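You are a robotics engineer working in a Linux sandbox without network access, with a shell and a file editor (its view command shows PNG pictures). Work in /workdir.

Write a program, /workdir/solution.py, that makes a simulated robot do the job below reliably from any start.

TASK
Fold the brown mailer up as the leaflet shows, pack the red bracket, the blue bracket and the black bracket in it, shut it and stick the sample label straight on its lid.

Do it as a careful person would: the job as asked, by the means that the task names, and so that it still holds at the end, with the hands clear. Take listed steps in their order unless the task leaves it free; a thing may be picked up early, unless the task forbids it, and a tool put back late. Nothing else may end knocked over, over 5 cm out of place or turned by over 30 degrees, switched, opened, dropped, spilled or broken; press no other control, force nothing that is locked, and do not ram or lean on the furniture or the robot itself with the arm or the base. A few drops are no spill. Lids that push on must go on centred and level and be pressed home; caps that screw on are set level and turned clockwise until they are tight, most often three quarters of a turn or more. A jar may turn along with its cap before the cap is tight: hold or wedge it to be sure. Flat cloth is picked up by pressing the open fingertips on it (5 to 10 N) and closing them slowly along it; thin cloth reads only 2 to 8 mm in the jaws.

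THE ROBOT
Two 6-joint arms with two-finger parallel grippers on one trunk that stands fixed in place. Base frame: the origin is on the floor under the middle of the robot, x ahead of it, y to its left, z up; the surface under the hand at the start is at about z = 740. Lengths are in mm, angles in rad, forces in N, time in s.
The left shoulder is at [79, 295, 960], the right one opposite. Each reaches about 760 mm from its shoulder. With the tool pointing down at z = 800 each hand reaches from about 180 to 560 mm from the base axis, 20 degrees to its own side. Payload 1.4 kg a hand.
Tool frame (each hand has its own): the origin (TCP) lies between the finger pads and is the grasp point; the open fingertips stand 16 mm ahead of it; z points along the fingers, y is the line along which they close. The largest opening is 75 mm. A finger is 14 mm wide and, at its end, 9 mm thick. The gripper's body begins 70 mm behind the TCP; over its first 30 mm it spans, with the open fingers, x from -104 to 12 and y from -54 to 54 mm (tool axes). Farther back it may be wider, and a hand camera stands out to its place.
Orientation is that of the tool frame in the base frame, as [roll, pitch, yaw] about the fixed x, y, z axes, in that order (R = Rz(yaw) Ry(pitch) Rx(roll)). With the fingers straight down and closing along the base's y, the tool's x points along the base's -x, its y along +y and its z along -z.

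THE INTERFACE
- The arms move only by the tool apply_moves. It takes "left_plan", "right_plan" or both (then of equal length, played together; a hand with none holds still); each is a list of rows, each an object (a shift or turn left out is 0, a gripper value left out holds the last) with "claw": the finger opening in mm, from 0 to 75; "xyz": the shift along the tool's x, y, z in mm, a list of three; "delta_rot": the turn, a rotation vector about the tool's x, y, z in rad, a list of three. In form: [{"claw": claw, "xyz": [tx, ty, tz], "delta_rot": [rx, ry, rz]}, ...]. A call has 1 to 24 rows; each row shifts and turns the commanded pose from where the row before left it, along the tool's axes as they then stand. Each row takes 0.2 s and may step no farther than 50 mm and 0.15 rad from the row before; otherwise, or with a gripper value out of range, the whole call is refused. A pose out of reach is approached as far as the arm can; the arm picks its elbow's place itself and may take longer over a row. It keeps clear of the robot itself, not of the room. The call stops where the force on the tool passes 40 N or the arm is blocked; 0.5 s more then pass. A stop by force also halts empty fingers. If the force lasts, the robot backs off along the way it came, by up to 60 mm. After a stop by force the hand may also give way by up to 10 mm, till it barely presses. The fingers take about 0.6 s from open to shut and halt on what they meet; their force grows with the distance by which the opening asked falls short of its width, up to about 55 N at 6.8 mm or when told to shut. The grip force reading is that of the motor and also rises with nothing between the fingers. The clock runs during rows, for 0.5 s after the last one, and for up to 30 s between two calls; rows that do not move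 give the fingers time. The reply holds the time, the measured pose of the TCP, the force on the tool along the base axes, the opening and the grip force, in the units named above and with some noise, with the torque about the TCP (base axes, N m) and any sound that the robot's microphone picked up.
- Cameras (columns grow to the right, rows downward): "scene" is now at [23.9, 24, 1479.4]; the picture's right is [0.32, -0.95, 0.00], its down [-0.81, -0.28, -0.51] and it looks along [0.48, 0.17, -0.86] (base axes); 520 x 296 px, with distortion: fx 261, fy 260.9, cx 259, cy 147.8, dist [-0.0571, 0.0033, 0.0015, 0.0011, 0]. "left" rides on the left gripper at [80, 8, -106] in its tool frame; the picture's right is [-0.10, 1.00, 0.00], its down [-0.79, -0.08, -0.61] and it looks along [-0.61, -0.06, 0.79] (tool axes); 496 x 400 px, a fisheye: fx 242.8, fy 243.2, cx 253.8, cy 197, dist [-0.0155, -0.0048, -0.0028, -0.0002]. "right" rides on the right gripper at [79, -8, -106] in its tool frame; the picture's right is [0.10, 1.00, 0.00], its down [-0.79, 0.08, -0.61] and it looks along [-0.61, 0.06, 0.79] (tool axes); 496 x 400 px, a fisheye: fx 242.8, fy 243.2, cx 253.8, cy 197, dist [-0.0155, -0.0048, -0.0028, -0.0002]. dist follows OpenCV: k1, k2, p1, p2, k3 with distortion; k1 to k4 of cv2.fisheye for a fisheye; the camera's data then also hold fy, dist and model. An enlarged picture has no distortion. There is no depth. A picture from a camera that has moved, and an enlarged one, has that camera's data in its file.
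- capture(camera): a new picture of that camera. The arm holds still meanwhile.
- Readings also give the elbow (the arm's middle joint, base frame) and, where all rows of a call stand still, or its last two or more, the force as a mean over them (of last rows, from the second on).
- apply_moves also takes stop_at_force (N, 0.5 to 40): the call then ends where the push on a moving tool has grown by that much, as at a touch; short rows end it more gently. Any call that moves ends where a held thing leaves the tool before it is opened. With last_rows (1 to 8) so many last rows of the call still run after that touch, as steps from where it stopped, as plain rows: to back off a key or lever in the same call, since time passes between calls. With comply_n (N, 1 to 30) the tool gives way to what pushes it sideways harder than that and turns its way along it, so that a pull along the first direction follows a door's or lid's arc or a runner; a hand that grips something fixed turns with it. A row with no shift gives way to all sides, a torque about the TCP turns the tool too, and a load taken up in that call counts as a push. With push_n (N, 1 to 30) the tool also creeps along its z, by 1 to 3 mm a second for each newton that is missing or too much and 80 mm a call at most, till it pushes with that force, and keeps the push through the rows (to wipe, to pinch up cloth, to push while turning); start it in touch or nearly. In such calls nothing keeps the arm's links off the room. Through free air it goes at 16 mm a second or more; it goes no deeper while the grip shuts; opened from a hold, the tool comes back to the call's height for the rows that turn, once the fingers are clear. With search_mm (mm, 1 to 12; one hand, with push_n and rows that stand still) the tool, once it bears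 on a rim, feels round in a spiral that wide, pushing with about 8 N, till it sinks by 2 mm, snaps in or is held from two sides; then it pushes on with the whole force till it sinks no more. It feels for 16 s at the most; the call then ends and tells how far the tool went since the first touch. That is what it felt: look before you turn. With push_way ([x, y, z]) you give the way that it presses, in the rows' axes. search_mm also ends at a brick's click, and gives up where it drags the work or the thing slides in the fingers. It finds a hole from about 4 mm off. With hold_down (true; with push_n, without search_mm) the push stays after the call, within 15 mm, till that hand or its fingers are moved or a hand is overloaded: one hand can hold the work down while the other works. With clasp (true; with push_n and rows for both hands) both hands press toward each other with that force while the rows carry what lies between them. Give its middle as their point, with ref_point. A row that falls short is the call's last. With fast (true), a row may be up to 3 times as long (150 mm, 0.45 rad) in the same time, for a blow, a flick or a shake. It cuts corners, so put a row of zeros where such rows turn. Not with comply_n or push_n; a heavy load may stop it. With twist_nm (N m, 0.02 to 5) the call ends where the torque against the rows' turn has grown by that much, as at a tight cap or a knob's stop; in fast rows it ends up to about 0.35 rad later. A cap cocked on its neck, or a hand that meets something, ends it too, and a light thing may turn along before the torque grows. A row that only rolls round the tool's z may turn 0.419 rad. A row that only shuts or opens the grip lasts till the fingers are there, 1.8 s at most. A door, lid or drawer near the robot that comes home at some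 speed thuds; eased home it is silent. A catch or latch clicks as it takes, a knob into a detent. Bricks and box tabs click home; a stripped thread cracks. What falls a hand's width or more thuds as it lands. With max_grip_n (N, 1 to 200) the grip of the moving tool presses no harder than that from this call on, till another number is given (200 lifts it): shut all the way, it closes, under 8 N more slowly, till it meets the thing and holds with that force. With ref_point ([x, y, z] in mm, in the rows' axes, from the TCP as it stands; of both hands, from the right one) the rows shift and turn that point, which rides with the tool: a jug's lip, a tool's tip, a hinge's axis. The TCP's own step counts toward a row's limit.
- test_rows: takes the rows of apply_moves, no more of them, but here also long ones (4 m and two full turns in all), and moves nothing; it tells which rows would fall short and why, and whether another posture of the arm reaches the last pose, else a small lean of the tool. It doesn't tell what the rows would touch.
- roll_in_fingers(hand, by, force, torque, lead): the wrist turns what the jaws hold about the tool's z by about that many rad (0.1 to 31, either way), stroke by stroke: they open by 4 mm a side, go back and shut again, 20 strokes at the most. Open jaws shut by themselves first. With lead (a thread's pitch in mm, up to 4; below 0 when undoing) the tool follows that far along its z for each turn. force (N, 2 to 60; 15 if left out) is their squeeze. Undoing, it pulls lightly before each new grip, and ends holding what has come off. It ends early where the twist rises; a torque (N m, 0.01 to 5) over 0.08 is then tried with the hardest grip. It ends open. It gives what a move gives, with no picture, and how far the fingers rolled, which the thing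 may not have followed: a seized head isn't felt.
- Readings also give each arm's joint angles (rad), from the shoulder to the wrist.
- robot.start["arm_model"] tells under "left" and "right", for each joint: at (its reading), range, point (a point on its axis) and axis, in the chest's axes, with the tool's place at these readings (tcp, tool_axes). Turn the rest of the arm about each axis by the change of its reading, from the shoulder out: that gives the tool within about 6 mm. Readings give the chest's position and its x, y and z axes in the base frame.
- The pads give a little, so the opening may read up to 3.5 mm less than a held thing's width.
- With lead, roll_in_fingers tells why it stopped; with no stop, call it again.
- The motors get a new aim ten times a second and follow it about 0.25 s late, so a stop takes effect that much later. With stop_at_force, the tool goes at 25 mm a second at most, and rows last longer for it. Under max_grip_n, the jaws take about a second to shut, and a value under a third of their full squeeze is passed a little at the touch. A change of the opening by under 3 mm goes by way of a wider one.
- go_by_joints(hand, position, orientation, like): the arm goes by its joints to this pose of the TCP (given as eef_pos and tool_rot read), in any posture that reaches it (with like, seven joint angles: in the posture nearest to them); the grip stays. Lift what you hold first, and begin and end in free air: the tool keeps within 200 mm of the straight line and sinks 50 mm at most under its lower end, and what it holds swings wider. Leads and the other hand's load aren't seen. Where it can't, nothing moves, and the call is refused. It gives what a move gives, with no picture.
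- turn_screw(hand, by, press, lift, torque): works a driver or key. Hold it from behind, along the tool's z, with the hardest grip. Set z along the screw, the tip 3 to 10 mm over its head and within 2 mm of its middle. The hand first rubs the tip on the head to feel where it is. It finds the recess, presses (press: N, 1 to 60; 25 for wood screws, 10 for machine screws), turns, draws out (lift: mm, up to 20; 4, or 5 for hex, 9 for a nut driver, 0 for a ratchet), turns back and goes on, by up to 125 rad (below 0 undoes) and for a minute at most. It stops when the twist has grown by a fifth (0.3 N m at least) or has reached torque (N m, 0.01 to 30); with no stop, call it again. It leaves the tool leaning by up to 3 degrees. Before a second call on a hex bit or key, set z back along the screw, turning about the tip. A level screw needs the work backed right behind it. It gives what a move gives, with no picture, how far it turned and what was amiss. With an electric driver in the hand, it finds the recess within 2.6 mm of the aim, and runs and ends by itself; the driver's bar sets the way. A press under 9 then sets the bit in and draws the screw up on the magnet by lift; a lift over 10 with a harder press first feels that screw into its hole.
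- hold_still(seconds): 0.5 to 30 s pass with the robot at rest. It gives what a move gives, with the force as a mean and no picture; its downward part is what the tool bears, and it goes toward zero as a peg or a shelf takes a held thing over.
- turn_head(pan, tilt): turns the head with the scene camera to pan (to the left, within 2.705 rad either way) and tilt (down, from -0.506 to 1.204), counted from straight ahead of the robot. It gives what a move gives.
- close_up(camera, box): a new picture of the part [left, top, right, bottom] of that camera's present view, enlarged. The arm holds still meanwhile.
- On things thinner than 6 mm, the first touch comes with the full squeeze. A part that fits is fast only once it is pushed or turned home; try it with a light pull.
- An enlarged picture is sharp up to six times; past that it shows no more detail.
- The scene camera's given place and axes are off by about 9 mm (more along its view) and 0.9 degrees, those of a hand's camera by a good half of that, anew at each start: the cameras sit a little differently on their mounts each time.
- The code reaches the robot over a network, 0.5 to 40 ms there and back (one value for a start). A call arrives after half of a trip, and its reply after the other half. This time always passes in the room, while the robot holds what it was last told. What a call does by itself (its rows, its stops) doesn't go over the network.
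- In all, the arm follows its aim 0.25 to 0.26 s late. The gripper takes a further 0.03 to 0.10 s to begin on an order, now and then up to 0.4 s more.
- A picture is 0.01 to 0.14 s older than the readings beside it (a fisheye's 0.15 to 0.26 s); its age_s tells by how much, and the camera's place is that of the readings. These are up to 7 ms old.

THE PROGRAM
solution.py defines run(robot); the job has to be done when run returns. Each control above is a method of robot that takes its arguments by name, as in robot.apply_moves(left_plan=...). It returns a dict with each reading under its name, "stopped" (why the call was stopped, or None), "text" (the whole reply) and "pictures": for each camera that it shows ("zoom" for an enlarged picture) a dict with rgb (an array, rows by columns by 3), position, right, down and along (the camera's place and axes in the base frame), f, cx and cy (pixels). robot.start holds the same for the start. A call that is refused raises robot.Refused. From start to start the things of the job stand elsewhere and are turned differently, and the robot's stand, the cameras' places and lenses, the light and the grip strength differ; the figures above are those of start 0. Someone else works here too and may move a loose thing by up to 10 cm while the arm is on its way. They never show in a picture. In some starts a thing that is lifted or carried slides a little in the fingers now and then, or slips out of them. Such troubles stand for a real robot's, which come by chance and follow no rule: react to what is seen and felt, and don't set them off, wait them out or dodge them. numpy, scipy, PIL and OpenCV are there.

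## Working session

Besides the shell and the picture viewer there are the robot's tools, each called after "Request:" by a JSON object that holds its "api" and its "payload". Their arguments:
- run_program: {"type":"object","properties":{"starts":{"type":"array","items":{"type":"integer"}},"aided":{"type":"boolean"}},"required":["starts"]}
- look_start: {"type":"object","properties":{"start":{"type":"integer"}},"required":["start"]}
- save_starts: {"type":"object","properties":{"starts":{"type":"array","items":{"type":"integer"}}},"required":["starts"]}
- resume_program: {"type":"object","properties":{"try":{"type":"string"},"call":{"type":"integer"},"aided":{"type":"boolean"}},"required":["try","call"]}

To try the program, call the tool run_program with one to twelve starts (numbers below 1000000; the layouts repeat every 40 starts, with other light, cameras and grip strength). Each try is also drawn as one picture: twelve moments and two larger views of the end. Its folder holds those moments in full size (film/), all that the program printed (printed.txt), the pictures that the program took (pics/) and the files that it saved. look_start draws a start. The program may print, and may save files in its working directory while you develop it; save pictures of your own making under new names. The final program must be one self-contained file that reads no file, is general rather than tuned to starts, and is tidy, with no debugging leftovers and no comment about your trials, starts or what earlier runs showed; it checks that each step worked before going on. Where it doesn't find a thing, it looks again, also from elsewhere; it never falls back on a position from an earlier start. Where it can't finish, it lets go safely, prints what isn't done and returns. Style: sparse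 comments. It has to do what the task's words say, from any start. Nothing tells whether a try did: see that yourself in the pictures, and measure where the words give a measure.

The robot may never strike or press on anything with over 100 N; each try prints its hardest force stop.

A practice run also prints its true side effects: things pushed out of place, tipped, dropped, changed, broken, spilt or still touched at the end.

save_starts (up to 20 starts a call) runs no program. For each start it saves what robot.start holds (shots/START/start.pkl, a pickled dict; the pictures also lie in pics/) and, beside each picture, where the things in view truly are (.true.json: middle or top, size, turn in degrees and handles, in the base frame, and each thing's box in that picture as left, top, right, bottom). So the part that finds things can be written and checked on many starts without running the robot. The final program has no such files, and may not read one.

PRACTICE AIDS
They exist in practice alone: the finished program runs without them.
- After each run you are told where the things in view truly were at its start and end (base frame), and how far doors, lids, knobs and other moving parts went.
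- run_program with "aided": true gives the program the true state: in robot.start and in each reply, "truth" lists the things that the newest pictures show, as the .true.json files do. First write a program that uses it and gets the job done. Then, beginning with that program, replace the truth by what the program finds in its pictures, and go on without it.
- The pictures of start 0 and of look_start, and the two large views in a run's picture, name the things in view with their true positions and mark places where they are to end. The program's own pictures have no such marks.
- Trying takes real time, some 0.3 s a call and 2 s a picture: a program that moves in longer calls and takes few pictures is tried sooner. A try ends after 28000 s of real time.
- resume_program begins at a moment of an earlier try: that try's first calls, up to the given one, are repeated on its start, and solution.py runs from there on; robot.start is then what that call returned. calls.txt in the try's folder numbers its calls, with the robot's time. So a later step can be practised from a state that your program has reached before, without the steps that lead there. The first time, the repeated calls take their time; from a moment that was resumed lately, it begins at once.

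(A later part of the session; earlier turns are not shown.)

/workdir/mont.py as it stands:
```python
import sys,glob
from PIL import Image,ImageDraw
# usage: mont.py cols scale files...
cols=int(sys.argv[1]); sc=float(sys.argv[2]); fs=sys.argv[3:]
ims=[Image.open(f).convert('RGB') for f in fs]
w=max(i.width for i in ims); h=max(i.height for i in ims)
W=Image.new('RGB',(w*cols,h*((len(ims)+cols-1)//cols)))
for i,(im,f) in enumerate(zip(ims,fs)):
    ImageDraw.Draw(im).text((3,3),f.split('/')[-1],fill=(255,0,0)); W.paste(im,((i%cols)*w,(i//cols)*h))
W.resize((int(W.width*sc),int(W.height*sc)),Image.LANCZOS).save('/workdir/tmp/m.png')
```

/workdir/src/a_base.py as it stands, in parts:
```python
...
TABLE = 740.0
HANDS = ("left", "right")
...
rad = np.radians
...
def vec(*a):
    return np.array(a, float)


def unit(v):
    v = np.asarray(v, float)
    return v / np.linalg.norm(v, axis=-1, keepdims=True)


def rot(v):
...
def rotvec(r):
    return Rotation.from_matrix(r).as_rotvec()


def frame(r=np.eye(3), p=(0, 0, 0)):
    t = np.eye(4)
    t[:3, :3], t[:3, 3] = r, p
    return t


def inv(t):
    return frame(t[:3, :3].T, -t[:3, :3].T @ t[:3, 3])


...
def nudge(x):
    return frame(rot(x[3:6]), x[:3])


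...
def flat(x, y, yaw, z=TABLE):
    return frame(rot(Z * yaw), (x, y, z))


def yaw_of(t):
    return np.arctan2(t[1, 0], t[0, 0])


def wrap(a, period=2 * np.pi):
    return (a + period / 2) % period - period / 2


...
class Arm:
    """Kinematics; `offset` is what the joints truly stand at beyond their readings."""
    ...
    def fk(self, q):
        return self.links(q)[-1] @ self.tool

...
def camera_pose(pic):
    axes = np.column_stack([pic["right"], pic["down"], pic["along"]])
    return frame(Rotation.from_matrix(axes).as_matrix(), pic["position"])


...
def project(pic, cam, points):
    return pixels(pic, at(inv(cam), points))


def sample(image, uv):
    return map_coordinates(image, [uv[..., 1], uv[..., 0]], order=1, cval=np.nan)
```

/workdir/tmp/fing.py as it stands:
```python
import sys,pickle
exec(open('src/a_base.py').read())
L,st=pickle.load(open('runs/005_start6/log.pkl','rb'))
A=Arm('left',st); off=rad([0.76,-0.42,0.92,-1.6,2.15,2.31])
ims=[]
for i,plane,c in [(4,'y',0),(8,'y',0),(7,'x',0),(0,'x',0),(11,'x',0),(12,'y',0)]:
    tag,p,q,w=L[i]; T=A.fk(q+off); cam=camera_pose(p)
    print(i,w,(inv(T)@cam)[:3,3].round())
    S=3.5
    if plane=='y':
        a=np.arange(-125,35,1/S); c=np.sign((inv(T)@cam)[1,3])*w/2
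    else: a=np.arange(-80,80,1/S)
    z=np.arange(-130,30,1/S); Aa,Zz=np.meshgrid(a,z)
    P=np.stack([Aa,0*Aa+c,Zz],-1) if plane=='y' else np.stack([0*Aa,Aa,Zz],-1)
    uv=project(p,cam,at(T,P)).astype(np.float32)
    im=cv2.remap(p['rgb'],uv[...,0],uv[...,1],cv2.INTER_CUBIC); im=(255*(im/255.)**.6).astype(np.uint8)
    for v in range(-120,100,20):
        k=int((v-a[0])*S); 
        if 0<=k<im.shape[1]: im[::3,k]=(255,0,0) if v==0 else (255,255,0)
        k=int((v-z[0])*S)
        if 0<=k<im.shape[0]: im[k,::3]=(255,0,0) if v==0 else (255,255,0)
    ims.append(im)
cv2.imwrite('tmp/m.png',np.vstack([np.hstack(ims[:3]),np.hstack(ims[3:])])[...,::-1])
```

View /workdir/tmp/m.png

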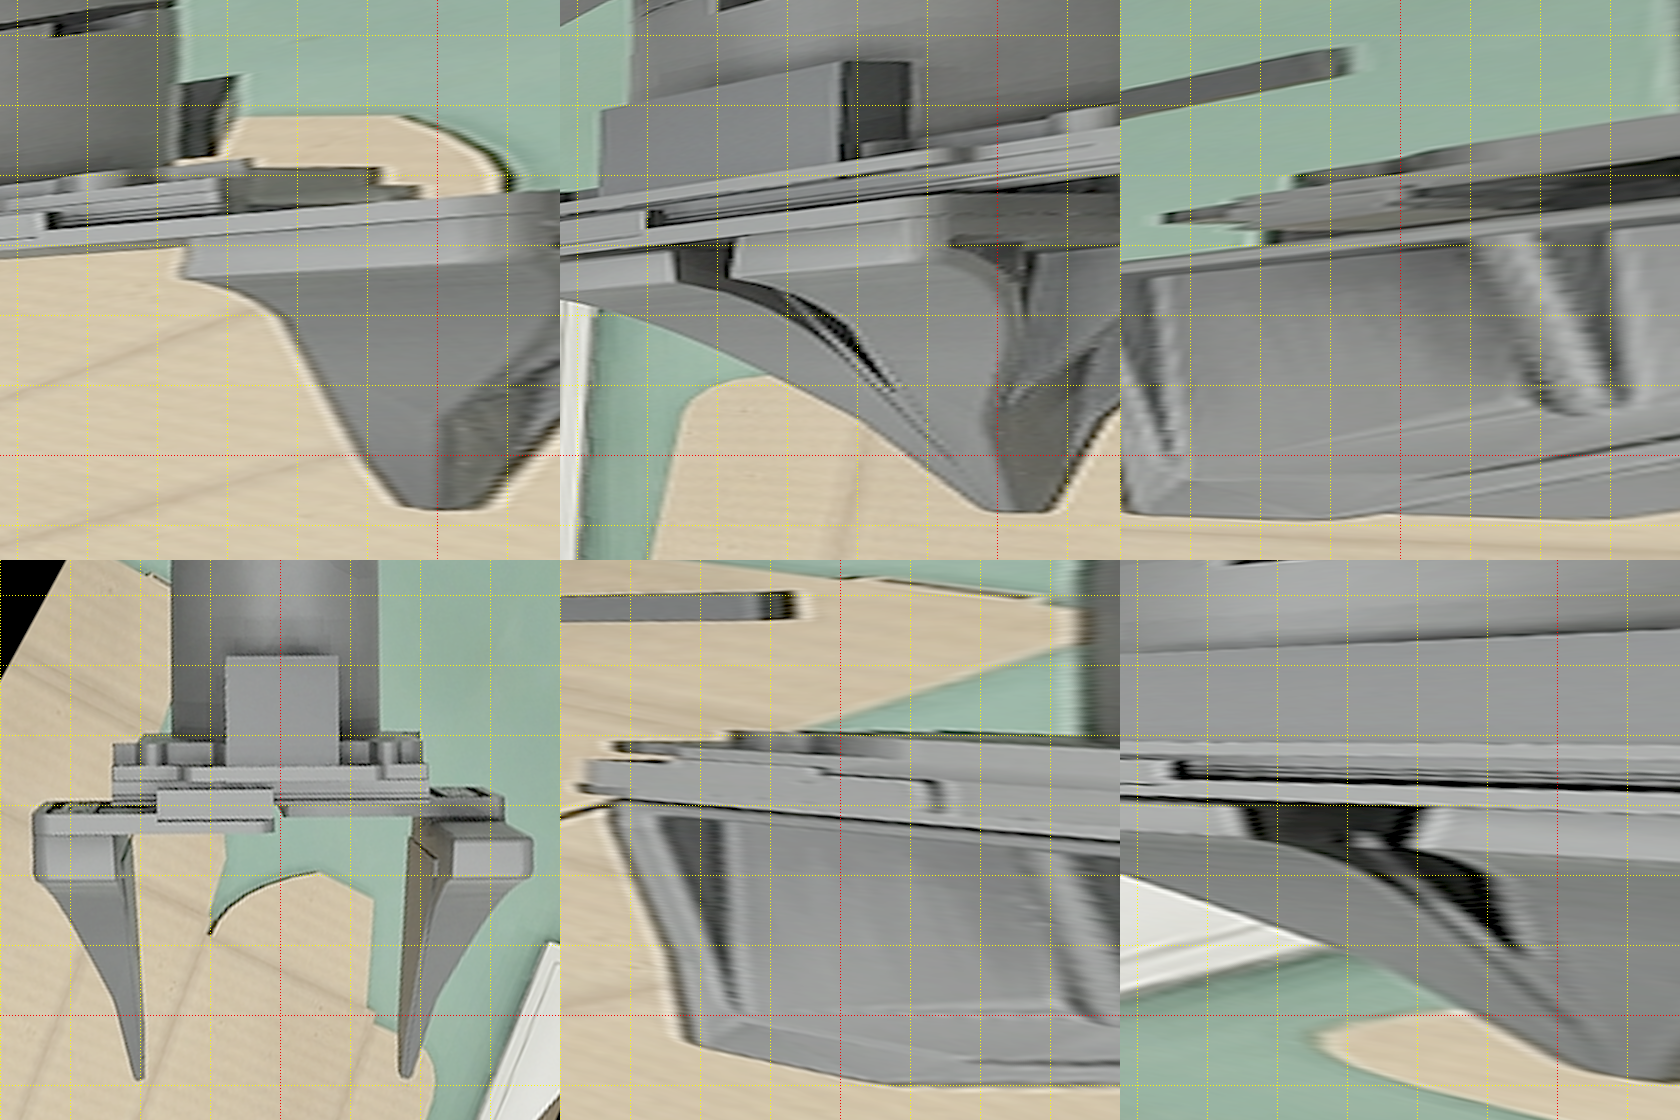

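```bash
cd /workdir; sed -i "s/for i,plane,c in .*/for i,plane,c in [(5,'y',0),(9,'y',0),(1,'y',0),(8,'x',0),(10,'x',0),(12,'x',0)]:/" tmp/fing.py; python3 tmp/fing.py
```

```text
5 75.2 [ -40. -650.  -38.]
9 0.0 [ -58. -614.  -78.]
1 75.2 [ -45. -633.  -76.]
8 0.0 [-540. -185.  -10.]
10 0.0 [-515.  352. -162.]
12 0.0 [-613.  -79.  -80.]
```

View /workdir/tmp/m.png

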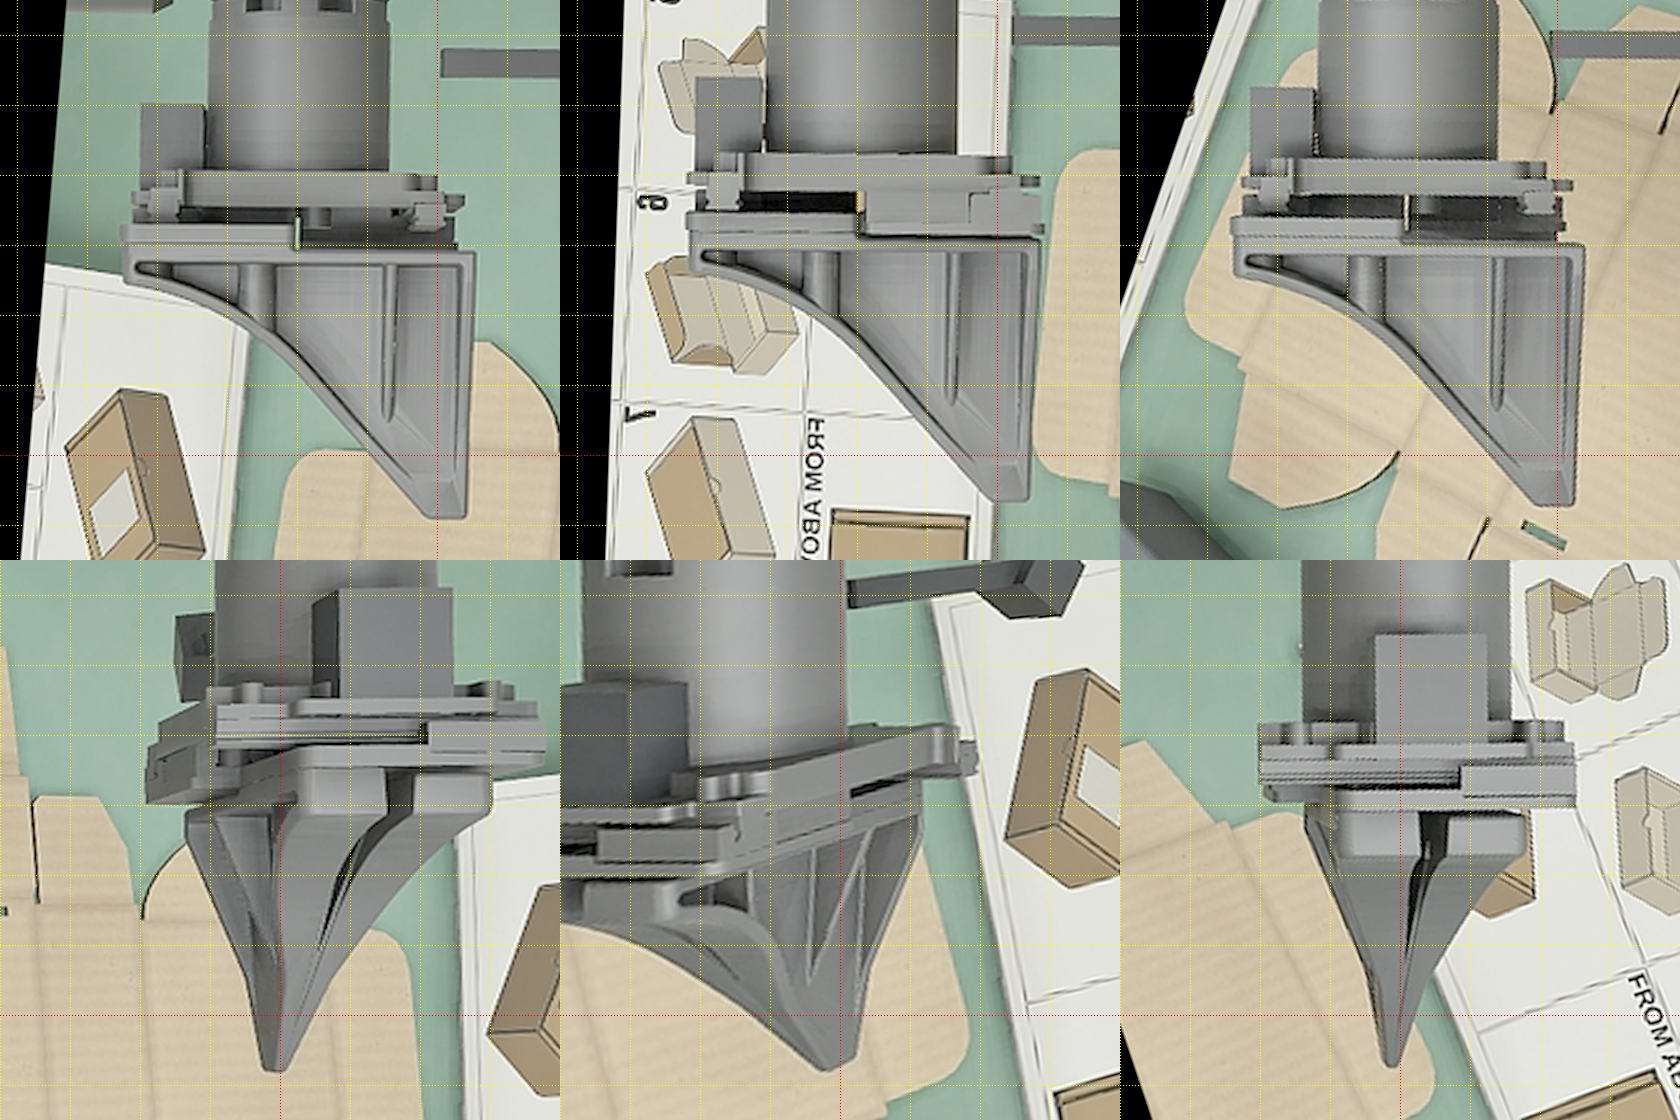

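```bash
cd /workdir
cat > tmp/col.py <<'EOF'
import sys,pickle,json
exec(open('src/a_base.py').read())
np.set_printoptions(suppress=True,linewidth=200,precision=2)
for s in range(0,40,2):
    st=pickle.load(open(f'shots/{s}/start.pkl','rb')); row=[]
    for c in ['scene','left','right']:
        f=np.log(cv2.blur(st['pictures'][c]['rgb'].astype(np.float32),(3,3))+4); u=f[...,0]-f[...,1]; v=f[...,2]-f[...,1]; b=f[...,1]
        ok=(b>np.log(70))&(u<-.12)&(u>-.6)&(v<0.02)&(v>-.45)
        H,e1,e2=np.histogram2d(u[ok],v[ok],bins=[np.arange(-.6,-.1,.02),np.arange(-.45,.05,.02)])
        tu,tv=np.median(u[ok]),np.median(v[ok])
        k=(b>np.log(70))&(u-tu>.3)&(u-tu<.6)&(v-tv<-.05)&(v-tv>-.3)
        row.append(np.r_[tu,tv,np.exp(np.median(b[ok]))/100,np.median(u[k])-tu,np.median(v[k])-tv,np.exp(np.median(b[k]))/100])
    print(s,*row)
EOF
python3 tmp/col.py 2>&1 | grep -v Warn
```

```text
0 [-0.19 -0.15  1.61  0.35 -0.1   1.52] [-0.19 -0.1   1.54  0.34 -0.1   1.55] [-0.21 -0.14  1.56  0.34 -0.1   1.55]
2 [-0.21 -0.14  1.46  0.35 -0.09  1.56] [-0.25 -0.15  1.6   0.34 -0.1   1.78] [-0.23 -0.13  1.64  0.34 -0.1   1.64]
4 [-0.19 -0.19  1.85  0.34 -0.09  1.95] [-0.22 -0.16  1.55  0.34 -0.09  1.68] [-0.2  -0.14  1.77  0.34 -0.1   1.77]
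6 [-0.23 -0.14  1.43  0.35 -0.1   1.5 ] [-0.27 -0.12  1.36  0.35 -0.09  1.56] [-0.21 -0.12  1.63  0.34 -0.1   1.66]
8 [-0.24 -0.12  1.65  0.34 -0.1   1.66] [-0.26 -0.11  1.64  0.34 -0.1   1.76] [-0.27 -0.08  2.    0.32 -0.1   2.07]
10 [-0.2  -0.18  1.44  0.33 -0.09  1.62] [-0.2  -0.16  1.56  0.33 -0.09  1.76] [-0.18 -0.17  1.88  0.32 -0.1   1.9 ]
12 [-0.26 -0.09  1.36  0.34 -0.11  1.56] [-0.21 -0.15  1.3   0.37 -0.09  1.48] [-0.34 -0.05  1.6   0.36 -0.11  1.65]
14 [-0.19 -0.16  1.52  0.35 -0.1   1.56] [-0.19 -0.18  1.26  0.36 -0.1   1.38] [-0.13 -0.22  1.41  0.37 -0.09  1.6 ]
16 [-0.25 -0.15  1.69  0.36 -0.09  1.78] [-0.25 -0.14  1.4   0.37 -0.1   1.49] [-0.23 -0.14  1.62  0.36 -0.1   1.69]
18 [-0.25 -0.14  1.58  0.35 -0.1   1.58] [-0.22 -0.17  1.5   0.36 -0.1   1.52] [-0.22 -0.16  1.66  0.35 -0.1   1.69]
20 [-0.2  -0.19  1.36  0.35 -0.12  1.41] [-0.2  -0.2   1.39  0.36 -0.11  1.45] [-0.19 -0.2   1.3   0.36 -0.11  1.33]
22 [-0.19 -0.12  1.35  0.36 -0.12  1.23] [-0.21 -0.18  1.5   0.36 -0.12  1.45] [-0.22 -0.17  1.2   0.37 -0.12  1.14]
24 [-0.18 -0.17  1.65  0.34 -0.09  1.68] [-0.23 -0.15  1.51  0.35 -0.09  1.67] [-0.18 -0.16  1.77  0.34 -0.1   1.74]
26 [-0.21 -0.13  1.31  0.36 -0.1   1.33] [-0.2  -0.15  1.47  0.37 -0.1   1.52] [-0.19 -0.16  1.32  0.36 -0.11  1.35]
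28 [-0.23 -0.16  1.39  0.36 -0.11  1.34] [-0.25 -0.14  1.53  0.36 -0.11  1.54] [-0.19 -0.16  1.68  0.35 -0.11  1.67]
30 [-0.21 -0.16  1.53  0.35 -0.09  1.63] [-0.21 -0.16  1.43  0.35 -0.1   1.53] [-0.17 -0.17  1.79  0.34 -0.1   1.76]
32 [-0.18 -0.14  1.74  0.34 -0.1   1.7 ] [-0.22 -0.13  1.52  0.34 -0.1   1.52] [-0.17 -0.16  1.96  0.33 -0.1   1.91]
34 [-0.22 -0.14  1.53  0.35 -0.11  1.38] [-0.16 -0.15  1.64  0.35 -0.11  1.55] [-0.21 -0.13  1.74  0.35 -0.11  1.61]
36 [-0.23 -0.18  1.62  0.36 -0.11  1.48] [-0.2  -0.16  1.61  0.36 -0.11  1.5 ] [-0.23 -0.14  1.6   0.36 -0.11  1.6 ]
38 [-0.14 -0.22  1.55  0.34 -0.09  1.6 ] [-0.16 -0.19  1.84  0.33 -0.09  1.94] [-0.14 -0.19  1.77  0.33 -0.09  1.84]
```

```bash
cd /workdir; cat > src/c_see.py <<'EOF'


# ---------------------------------------------------------------- the mailer

CARD = 3.0
MID = CARD / 2
WALL_X, WALL_Y, EAR_X, WING_X = 93.4, 56.6, 90.2, 82.6
TOP_X, INNER_X, END_X = 151.4, 158.2, 213.8
LID_Y, TUCK_Y, END_Y = 114.5, 224.6, 277.0


def both(half):
    return np.array(half + [(-x, y) for x, y in half[::-1] if x], float)


OUTLINE = both([
    (0, -103.3), (5.5, -104.8), (9.5, -108.8), (11, -114.3), (90.2, -114.3), (90.2, -112.5), (117.5, -110.8),
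    (142, -96.8), (142, -64), (138, -60), (142, -58.2), (151.4, -58.2), (151.4, -53.9), (213.8, -50.8),
    (213.8, -41), (216, -39.5), (216, -20), (213.8, -18.5), (213.8, 18.5), (216, 20), (216, 39.5), (213.8, 41),
    (213.8, 50.8), (151.4, 53.9), (151.4, 58.2), (142, 58.2), (138, 60), (142, 64), (142, 96.8), (117.5, 110.8),
    (90.2, 112.5), (90.2, 114.5), (92.3, 119.2), (102.6, 125.6), (114.7, 138.7), (130.8, 164.3), (130.8, 201.2),
    (82.6, 217.6), (82.6, 224.6), (77.1, 224.6), (77.1, 253), (76.1, 260.7), (72.2, 268.4), (64.7, 274.5),
    (54.5, 277)])


def edge_points(poly, step=5.0, shortest=7.0):
    """Points along a counter-clockwise outline, and the outward normals there."""
    points, normals = [], []
    for a, b in zip(poly, np.roll(poly, -1, 0)):
        length = np.linalg.norm(b - a)
        if length >= shortest:
            t = (b - a) / length
            count = max(1, int(length / step))
            for s in 2 + (length - 4) * (np.arange(count) + 0.5) / count:
                points.append([*(a + t * s), 0])
                normals.append([t[1], -t[0], 0])
    return np.array(points), np.array(normals)


# ---------------------------------------------------------------- seeing

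class View:
    """A picture, its camera's believed pose, and how like card or bench each pixel is."""

    def __init__(self, pic, cam, tone):
        self.pic, self.cam = pic, cam
        f = np.log(pic["rgb"].astype(np.float32) + 4)
        self.red = f[..., 0] - f[..., 1] - tone[0]
        self.blue = f[..., 2] - f[..., 1] - tone[1]
        self.light = pic["rgb"].mean(-1, dtype=np.float32) / tone[2]
        self.card = (self.red - 1.5 * self.blue) / 0.5
        self.green = 1 - (self.red + 0.583 * self.blue) / 0.292

    def px(self, points):
        return project(self.pic, self.cam, points)


def bench_tone(pic):
    rgb = cv2.blur(pic["rgb"].astype(np.float32), (3, 3))
    f = np.log(rgb + 4)
    u, v = f[..., 0] - f[..., 1], f[..., 2] - f[..., 1]
    ok = (rgb[..., 1] > 70) & (u < -0.08) & (u > -0.6) & (v < 0) & (v > -0.45) & (u + v < -0.24)
    return np.median(u[ok]), np.median(v[ok]), np.median(rgb[ok].mean(-1))


def plan_grid(z, cell, xs=(100, 900), ys=(-600, 700)):
    gx, gy = np.meshgrid(np.arange(*xs, cell), np.arange(*ys, cell), indexing="ij")
    return np.stack([gx, gy, np.full(gx.shape, z)], -1)


def find_blank(view):
    """Rough pose of the flat blank in a scene view, and how well it fits (0 to 1)."""
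    cell, half = 4.0, 62
    grid = plan_grid(TABLE + CARD, cell)
    uv = view.px(grid)
    light = np.nan_to_num(sample(view.light, uv))
    card = np.nan_to_num(sample(view.card, uv))
    is_card = (card > 0.55) & (card < 1.7) & (light > 0.55)
    is_bench = (np.nan_to_num(sample(view.green, uv)) > 0.55) & (light > 0.5)
    vote = is_card.astype(np.float32) - is_bench
    middle, best = vec(0, 70), (-np.inf,)
    for yaw in rad(np.arange(0, 360, 3)):
        poly = (OUTLINE - middle) @ rot(Z * yaw)[:2, :2].T / cell + half
        inside = cv2.fillPoly(np.zeros((2 * half + 1,) * 2, np.uint8), [np.rint(poly[:, ::-1]).astype(np.int32)], 1)
        ring = cv2.dilate(inside, np.ones((9, 9), np.uint8)) - inside
        kernel = inside.astype(np.float32) - ring
        score = cv2.filter2D(vote, -1, kernel, borderType=cv2.BORDER_CONSTANT) / np.abs(kernel).sum()
        k = np.unravel_index(score.argmax(), score.shape)
        if score[k] > best[0]:
            best = score[k], grid[k], yaw
    score, p, yaw = best
    return flat(p[0], p[1], yaw) @ frame(p=(0, -middle[1], 0)), score


def card_edges(view, uv, normal, reach):
    """How far along each normal the card gives way to the bench, or nan."""
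    s = np.arange(-reach - 3, reach + 3.1, 0.5)
    line = uv[:, None] + s[:, None] * normal[:, None]
    red, card = sample(view.red, line), sample(view.card, line)
    green, light = sample(view.green, line), sample(view.light, line)
    inner, outer = slice(0, -13), slice(13, None)
    middle = (red[:, inner] + red[:, outer]) / 2
    here, ahead = red[:, 6:-7], red[:, 7:-6]
    ok = ((here > middle) & (ahead <= middle) & (card[:, inner] > 0.6) & (green[:, outer] > 0.6)
          & (light[:, inner] > 0.45) & (light[:, outer] > 0.45))
    where = np.where(ok, s[6:-7] + 0.5 * (here - middle) / np.maximum(here - ahead, 1e-6), np.inf)
    found = where[np.arange(len(uv)), np.abs(where).argmin(1)]
    return np.where(np.isfinite(found), found, np.nan)


def image_normals(view, cam, points, tangents, outward):
    uv = project(view.pic, cam, points)
    t = unit(project(view.pic, cam, points + tangents) - uv + 1e-9)
    n = np.c_[t[:, 1], -t[:, 0]]
    return uv, n * np.sign(((project(view.pic, cam, points + outward) - uv) * n).sum(1))[:, None]


def sight_blank(view, blank, reaches=(24, 14, 7, 4, 3)):
    """The camera's pose in the flat blank's frame, its covariance, and the count of edge points used."""
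    points, outward = edge_points(OUTLINE)
    start = inv(blank) @ view.cam
    facing = ((start[:3, 3] - points) * outward).sum(1) > 0
    points[:, 2] = np.where(facing, MID, CARD)
    x = np.zeros(6)
    for reach in reaches:
        uv, n = image_normals(view, start @ nudge(x), points, np.cross(Z, outward), outward)
        d = card_edges(view, uv, n, reach)
        ok = np.isfinite(d)
        if ok.sum() < 40:
            return None
        seen = uv[ok] + n[ok] * d[ok, None]

        def misfit(x):
            off = ((project(view.pic, start @ nudge(x), points[ok]) - seen) * n[ok]).sum(1)
            return np.r_[off, x[:3] / 40, x[3:] / 0.2]

        fit = least_squares(misfit, x, loss="soft_l1", f_scale=reach / 8, x_scale=[1, 1, 1, .004, .004, .004])
        x = fit.x
    spread = np.median(np.abs(fit.fun))
    if spread > 0.9:
        return None
    return start @ nudge(x), np.linalg.inv(fit.jac.T @ fit.jac) * max(3 * spread, 0.6) ** 2, ok.sum()
EOF
cat > tmp/t1.py <<'EOF'
import sys,pickle,json
exec(open('src/a_base.py').read());exec(open('src/c_see.py').read())
np.set_printoptions(suppress=True,linewidth=200,precision=2)
import time
for s in range(0,40,1):
    st=pickle.load(open(f'shots/{s}/start.pkl','rb'))
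    m=[t for t in json.load(open(f'shots/{s}/pics/000_scene.true.json'))['things'] if t['name']=='brown mailer'][0]
    p=st['pictures']['scene']; v=View(p,camera_pose(p),bench_tone(p)); t=time.time()
    B,sc=find_blank(v)
    p=st['pictures']['left']; v=View(p,camera_pose(p),bench_tone(p)); r=sight_blank(v,B)
    print(s,round(float(sc),2),B[:2,3]-m['centre'][:2],np.degrees(wrap(yaw_of(B)-rad(m['yaw']))).round(1),round(time.time()-t,2),None if r is None else (r[2],np.sqrt(np.diag(r[1]))[:3]),st['head pan, tilt'])
EOF
python3 tmp/t1.py
```

```text
0 0.67 [-2.61 12.12] 1.0 2.58 (np.int64(233), array([0.97, 0.77, 0.43])) [0.33, 1.035]
1 0.71 [ -6.9  -12.66] 0.0 2.95 (np.int64(251), array([1.08, 0.58, 0.32])) [0.33, 1.107]
2 0.68 [-12.9   -2.34] 1.0 2.79 (np.int64(215), array([1.24, 0.6 , 0.59])) [0.272, 1.0]
3 0.71 [-8.88 -6.71] -1.0 2.93 (np.int64(234), array([0.67, 0.65, 0.28])) [0.264, 1.068]
4 0.63 [-10.9   -7.34] -1.0 2.85 (np.int64(194), array([1.66, 1.12, 0.61])) [0.391, 0.916]
5 0.69 [ 12.53 -12.45] 1.0 2.65 (np.int64(229), array([1.01, 0.61, 0.32])) [-0.066, 0.902]
6 0.4 [ 7.38 -4.32] 2.0 2.6 (np.int64(179), array([1.44, 0.83, 0.5 ])) [-0.051, 0.998]
7 0.65 [-4.09 -9.35] -1.0 2.72 (np.int64(206), array([0.94, 1.12, 0.51])) [-0.253, 1.035]
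8 0.83 [-1.47 39.55] -0.0 2.87 (np.int64(232), array([1.02, 0.59, 0.21])) [-0.105, 1.059]
9 0.51 [11.39  8.88] -1.0 2.86 (np.int64(221), array([1.41, 0.86, 0.67])) [0.159, 1.005]
10 0.72 [11.39 11.88] -2.0 2.91 (np.int64(219), array([1.23, 0.82, 0.26])) [-0.305, 1.077]
11 0.7 [3.65 6.09] 1.0 2.83 (np.int64(224), array([1.38, 1.11, 0.36])) [0.14, 1.091]
12 0.57 [ 7.55 14.53] 1.0 3.15 (np.int64(223), array([0.95, 0.83, 0.45])) [-0.178, 0.99]
13 0.74 [  8.86 -16.95] 0.0 2.99 (np.int64(240), array([1.58, 0.8 , 0.36])) [-0.033, 1.049]
14 0.72 [-5.37 22.78] 1.0 2.63 (np.int64(210), array([1.09, 0.83, 0.32])) [0.4, 0.867]
15 0.72 [ 13.65 -15.09] 0.0 3.09 (np.int64(209), array([2.05, 1.03, 0.7 ])) [0.379, 1.08]
16 0.68 [-12.4   -1.95] 2.0 2.66 (np.int64(167), array([1.29, 0.94, 0.48])) [0.407, 0.866]
17 0.7 [ -6.95 -11.47] -0.0 2.64 (np.int64(207), array([1.01, 0.77, 0.27])) [0.176, 1.077]
18 0.75 [-3.47 13.45] 0.0 2.88 (np.int64(229), array([1.5 , 0.88, 0.41])) [0.15, 1.037]
19 0.74 [2.63 6.86] 1.0 2.94 (np.int64(191), array([0.86, 0.69, 0.33])) [0.424, 1.075]
20 0.9 [ 12.86 -11.95] 0.0 2.93 (np.int64(249), array([1.24, 0.66, 0.35])) [0.173, 1.105]
21 0.81 [2.63 3.43] 0.0 2.87 (np.int64(239), array([0.69, 0.63, 0.29])) [0.372, 1.065]
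22 0.65 [-16.62 -11.  ] -1.0 2.8 (np.int64(208), array([1.02, 0.88, 0.31])) [0.0, 1.049]
23 0.77 [-0.62 13.68] 1.0 2.68 (np.int64(230), array([1.18, 0.73, 0.43])) [-0.171, 1.133]
24 0.5 [17.1  15.34] 0.0 2.92 (np.int64(221), array([1.61, 0.86, 0.82])) [0.539, 0.965]
25 0.62 [-11.12   8.39] 0.0 3.04 (np.int64(223), array([0.7 , 1.31, 0.48])) [-0.079, 1.068]
26 0.73 [-2.95 -1.53] 1.0 3.1 (np.int64(204), array([1.56, 1.02, 0.47])) [0.269, 1.131]
27 0.58 [33.1  12.34] -1.0 3.13 (np.int64(189), array([1.37, 0.92, 0.63])) [0.033, 0.976]
28 0.67 [25.43  5.37] 2.0 3.44 (np.int64(218), array([1.19, 0.64, 0.48])) [0.199, 1.049]
29 0.78 [19.63  7.43] 0.0 3.8 (np.int64(241), array([0.65, 0.56, 0.24])) [0.161, 0.956]
30 0.82 [-8.95 -0.53] 1.0 3.04 (np.int64(205), array([1.12, 0.79, 0.27])) [-0.126, 1.094]
31 0.61 [-19.05  15.86] -1.0 2.96 (np.int64(240), array([0.96, 0.86, 0.42])) [-0.016, 1.079]
32 0.7 [27.53 -5.55] 1.0 2.97 (np.int64(195), array([1.35, 0.64, 0.4 ])) [0.147, 0.935]
33 0.91 [-7.95  2.47] 1.0 2.64 (np.int64(217), array([1.47, 1.06, 0.35])) [0.332, 1.105]
34 0.68 [ 0.84 -2.02] 1.0 2.89 (np.int64(223), array([0.82, 0.93, 0.41])) [0.119, 1.045]
35 0.71 [-14.  -2.] 0.0 2.73 (np.int64(194), array([1.41, 0.81, 0.46])) [0.227, 1.005]
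36 0.62 [19.43 25.37] -1.0 2.67 (np.int64(196), array([1.35, 0.72, 0.61])) [0.045, 0.997]
37 0.66 [21.38  6.68] 1.0 2.84 (np.int64(173), array([1.62, 0.74, 0.49])) [0.222, 0.785]
38 0.58 [ 5.29 17.88] 1.0 2.67 (np.int64(214), array([1.12, 1.2 , 0.41])) [-0.183, 1.114]
39 0.68 [6.05 1.86] -1.0 2.84 (np.int64(223), array([0.54, 0.9 , 0.38])) [-0.159, 1.084]
```

```bash
cd /workdir; cat > tmp/t2.py <<'EOF'
import sys,pickle,json
exec(open('src/a_base.py').read());exec(open('src/c_see.py').read())
ims=[]
for s in range(6):
  for h in HANDS:
    st=pickle.load(open(f'shots/{s}/start.pkl','rb')); p=st['pictures'][h]; A=Arm(h,st)
    cam=inv(A.read)@camera_pose(p); print(h,cam[:3,3].round(1),cam[:3,2].round(3),p['f'],p['cx'],p['cy'],A.width)
    im=cv2.resize(p['rgb'][135:235,150:360],None,fx=3,fy=3,interpolation=cv2.INTER_CUBIC)
    for y in (-38.8,38.8):
        u=project(p,cam,vec(6,y,16)); cv2.circle(im,(int((u[0]-150+.5)*3),int((u[1]-135+.5)*3)),2,(255,0,0),-1)
    ims.append(im)
cv2.imwrite('tmp/m.png',np.vstack([np.hstack(ims[i:i+2]) for i in range(0,8,2)])[...,::-1])
EOF
python3 tmp/t2.py
```

```text
left [  79.3    8.6 -105.4] [-0.609 -0.059  0.791] 242.8 253.8 197.0 75.0
right [  79.5   -8.2 -106.2] [-0.608  0.061  0.792] 242.8 253.8 197.0 75.0
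left [  80.1    7.5 -105.2] [-0.609 -0.059  0.791] 242.8 253.8 197.0 75.2
right [  78.9   -7.7 -106. ] [-0.609  0.06   0.791] 242.8 253.8 197.0 74.9
left [  79.7    8.9 -105.1] [-0.61  -0.059  0.791] 242.8 253.8 197.0 75.1
right [  79.    -8.2 -106.4] [-0.609  0.061  0.79 ] 242.8 253.8 197.0 74.9
left [  79.7    8.3 -105.2] [-0.608 -0.059  0.792] 242.8 253.8 197.0 75.2
right [  79.4   -8.  -106. ] [-0.609  0.059  0.791] 242.8 253.8 197.0 74.7
left [  80.3    7.3 -105.1] [-0.61  -0.059  0.79 ] 242.8 253.8 197.0 75.1
right [  79.4   -7.5 -106.1] [-0.608  0.06   0.792] 242.8 253.8 197.0 75.1
left [  79.9    8.8 -105.2] [-0.609 -0.061  0.791] 242.8 253.8 197.0 75.0
right [  79.2   -7.9 -105.8] [-0.61   0.059  0.79 ] 242.8 253.8 197.0 75.2
```

View /workdir/tmp/m.png

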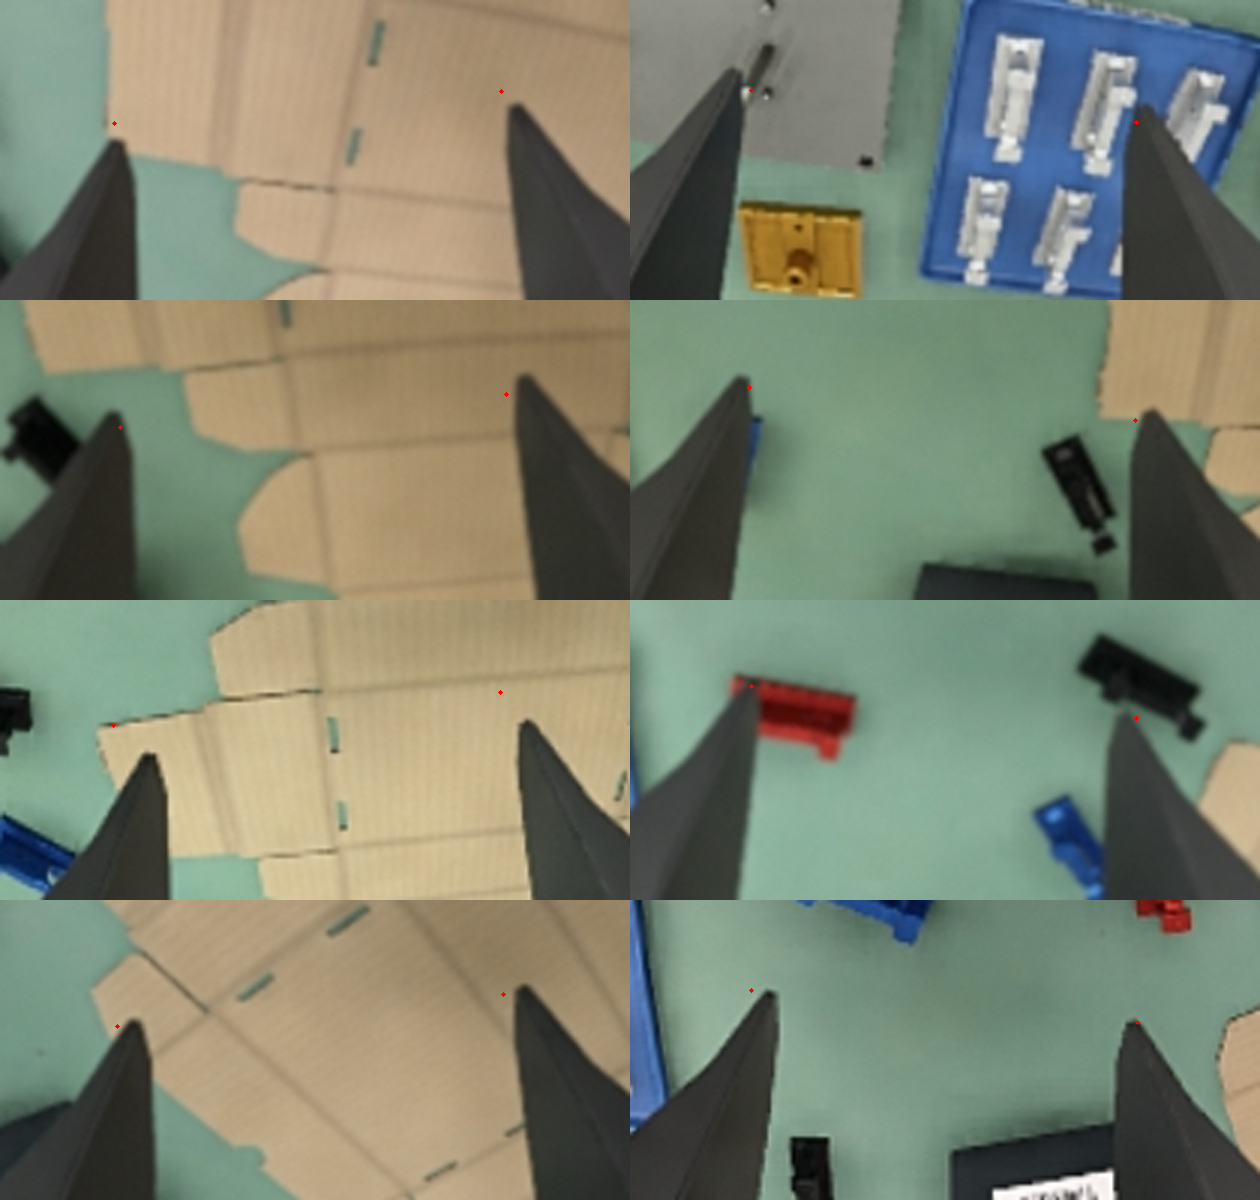

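```bash
cd /workdir; cat >> src/c_see.py <<'EOF'


def find_tip(pic, light, guess):
    """The topmost point of the dark finger near a guessed pixel."""
    u0, v0 = int(guess[0]) - 24, int(guess[1]) - 24
    patch = cv2.resize(light[v0:v0 + 64, u0:u0 + 48], None, fx=4, fy=4, interpolation=cv2.INTER_CUBIC)
    level = (np.percentile(patch, 8) + np.median(patch[:64])) / 2
    _, parts = cv2.connectedComponents((patch < level).astype(np.uint8))
    roots = parts[-1][parts[-1] > 0]
    if not len(roots):
        return None
    v, u = np.nonzero(parts == np.bincount(roots).argmax())
    top = v <= v.min() + 4
    if v.min() == 0 or np.ptp(u[top]) > 28:
        return None
    return vec(u0 + (u[top].mean() + 0.5) / 4 - 0.5, v0 + v.min() / 4 - 0.5)
EOF
cat > tmp/t3.py <<'EOF'
import sys,pickle,json
exec(open('src/a_base.py').read());exec(open('src/c_see.py').read())
np.set_printoptions(suppress=True,linewidth=200,precision=2)
for h in HANDS:
  D=[];C=[]
  for s in range(40):
    st=pickle.load(open(f'shots/{s}/start.pkl','rb')); p=st['pictures'][h]; A=Arm(h,st)
    cam=inv(A.fk(A.q))@camera_pose(p); C.append(np.r_[cam[:3,3],np.degrees(rotvec(cam[:3,:3]))])
    row=[]
    for y in (-38.8,38.8):
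        u=project(p,cam,vec(6,y,16)); t=find_tip(p,p['rgb'].mean(-1,dtype=np.float32),u)
        row+=list(t-u) if t is not None else [np.nan]*2
    D.append(row)
  D=np.array(D); print(h,np.isfinite(D).sum(0),np.nanmean(D,0),np.nanmedian(D,0),np.nanstd(D,0)); print(np.mean(C,0),np.std(C,0))
  print('sep',np.nanmedian(D[:,2]-D[:,0]),np.nanstd(D[:,2]-D[:,0]))
  print((project(p,cam,vec(7,38.8,16))-project(p,cam,vec(6,38.8,16))),(project(p,cam,vec(6,39.8,16))-project(p,cam,vec(6,38.8,16))),(project(p,cam,vec(6,38.8,17))-project(p,cam,vec(6,38.8,16))))
EOF
python3 tmp/t3.py
```

```text
left [40 40 40 40] [-3.2  -0.96  0.48 -0.98] [-2.17 -0.8   1.63 -1.19] [7.71 4.88 6.49 4.49]
[  79.61    7.73 -105.21  -28.44  -31.39   91.78] [0.61 0.65 0.3  0.07 0.08 0.08]
sep 2.67062744249813 8.375474329639118
[ 0.08 -1.47] [ 1.63 -0.1 ] [-0.37 -0.85]
right [28 28 36 36] [-1.79 -0.69  1.11 -1.24] [-1.36 -0.46  0.58 -0.95] [7.18 5.32 6.23 6.25]
[  79.55   -7.85 -106.16  -30.57  -27.73   81.12] [0.38 0.38 0.24 0.08 0.08 0.07]
sep 1.90201242695845 7.827066884097776
[ 0.39 -1.37] [1.52 0.16] [-0.35 -0.89]
```

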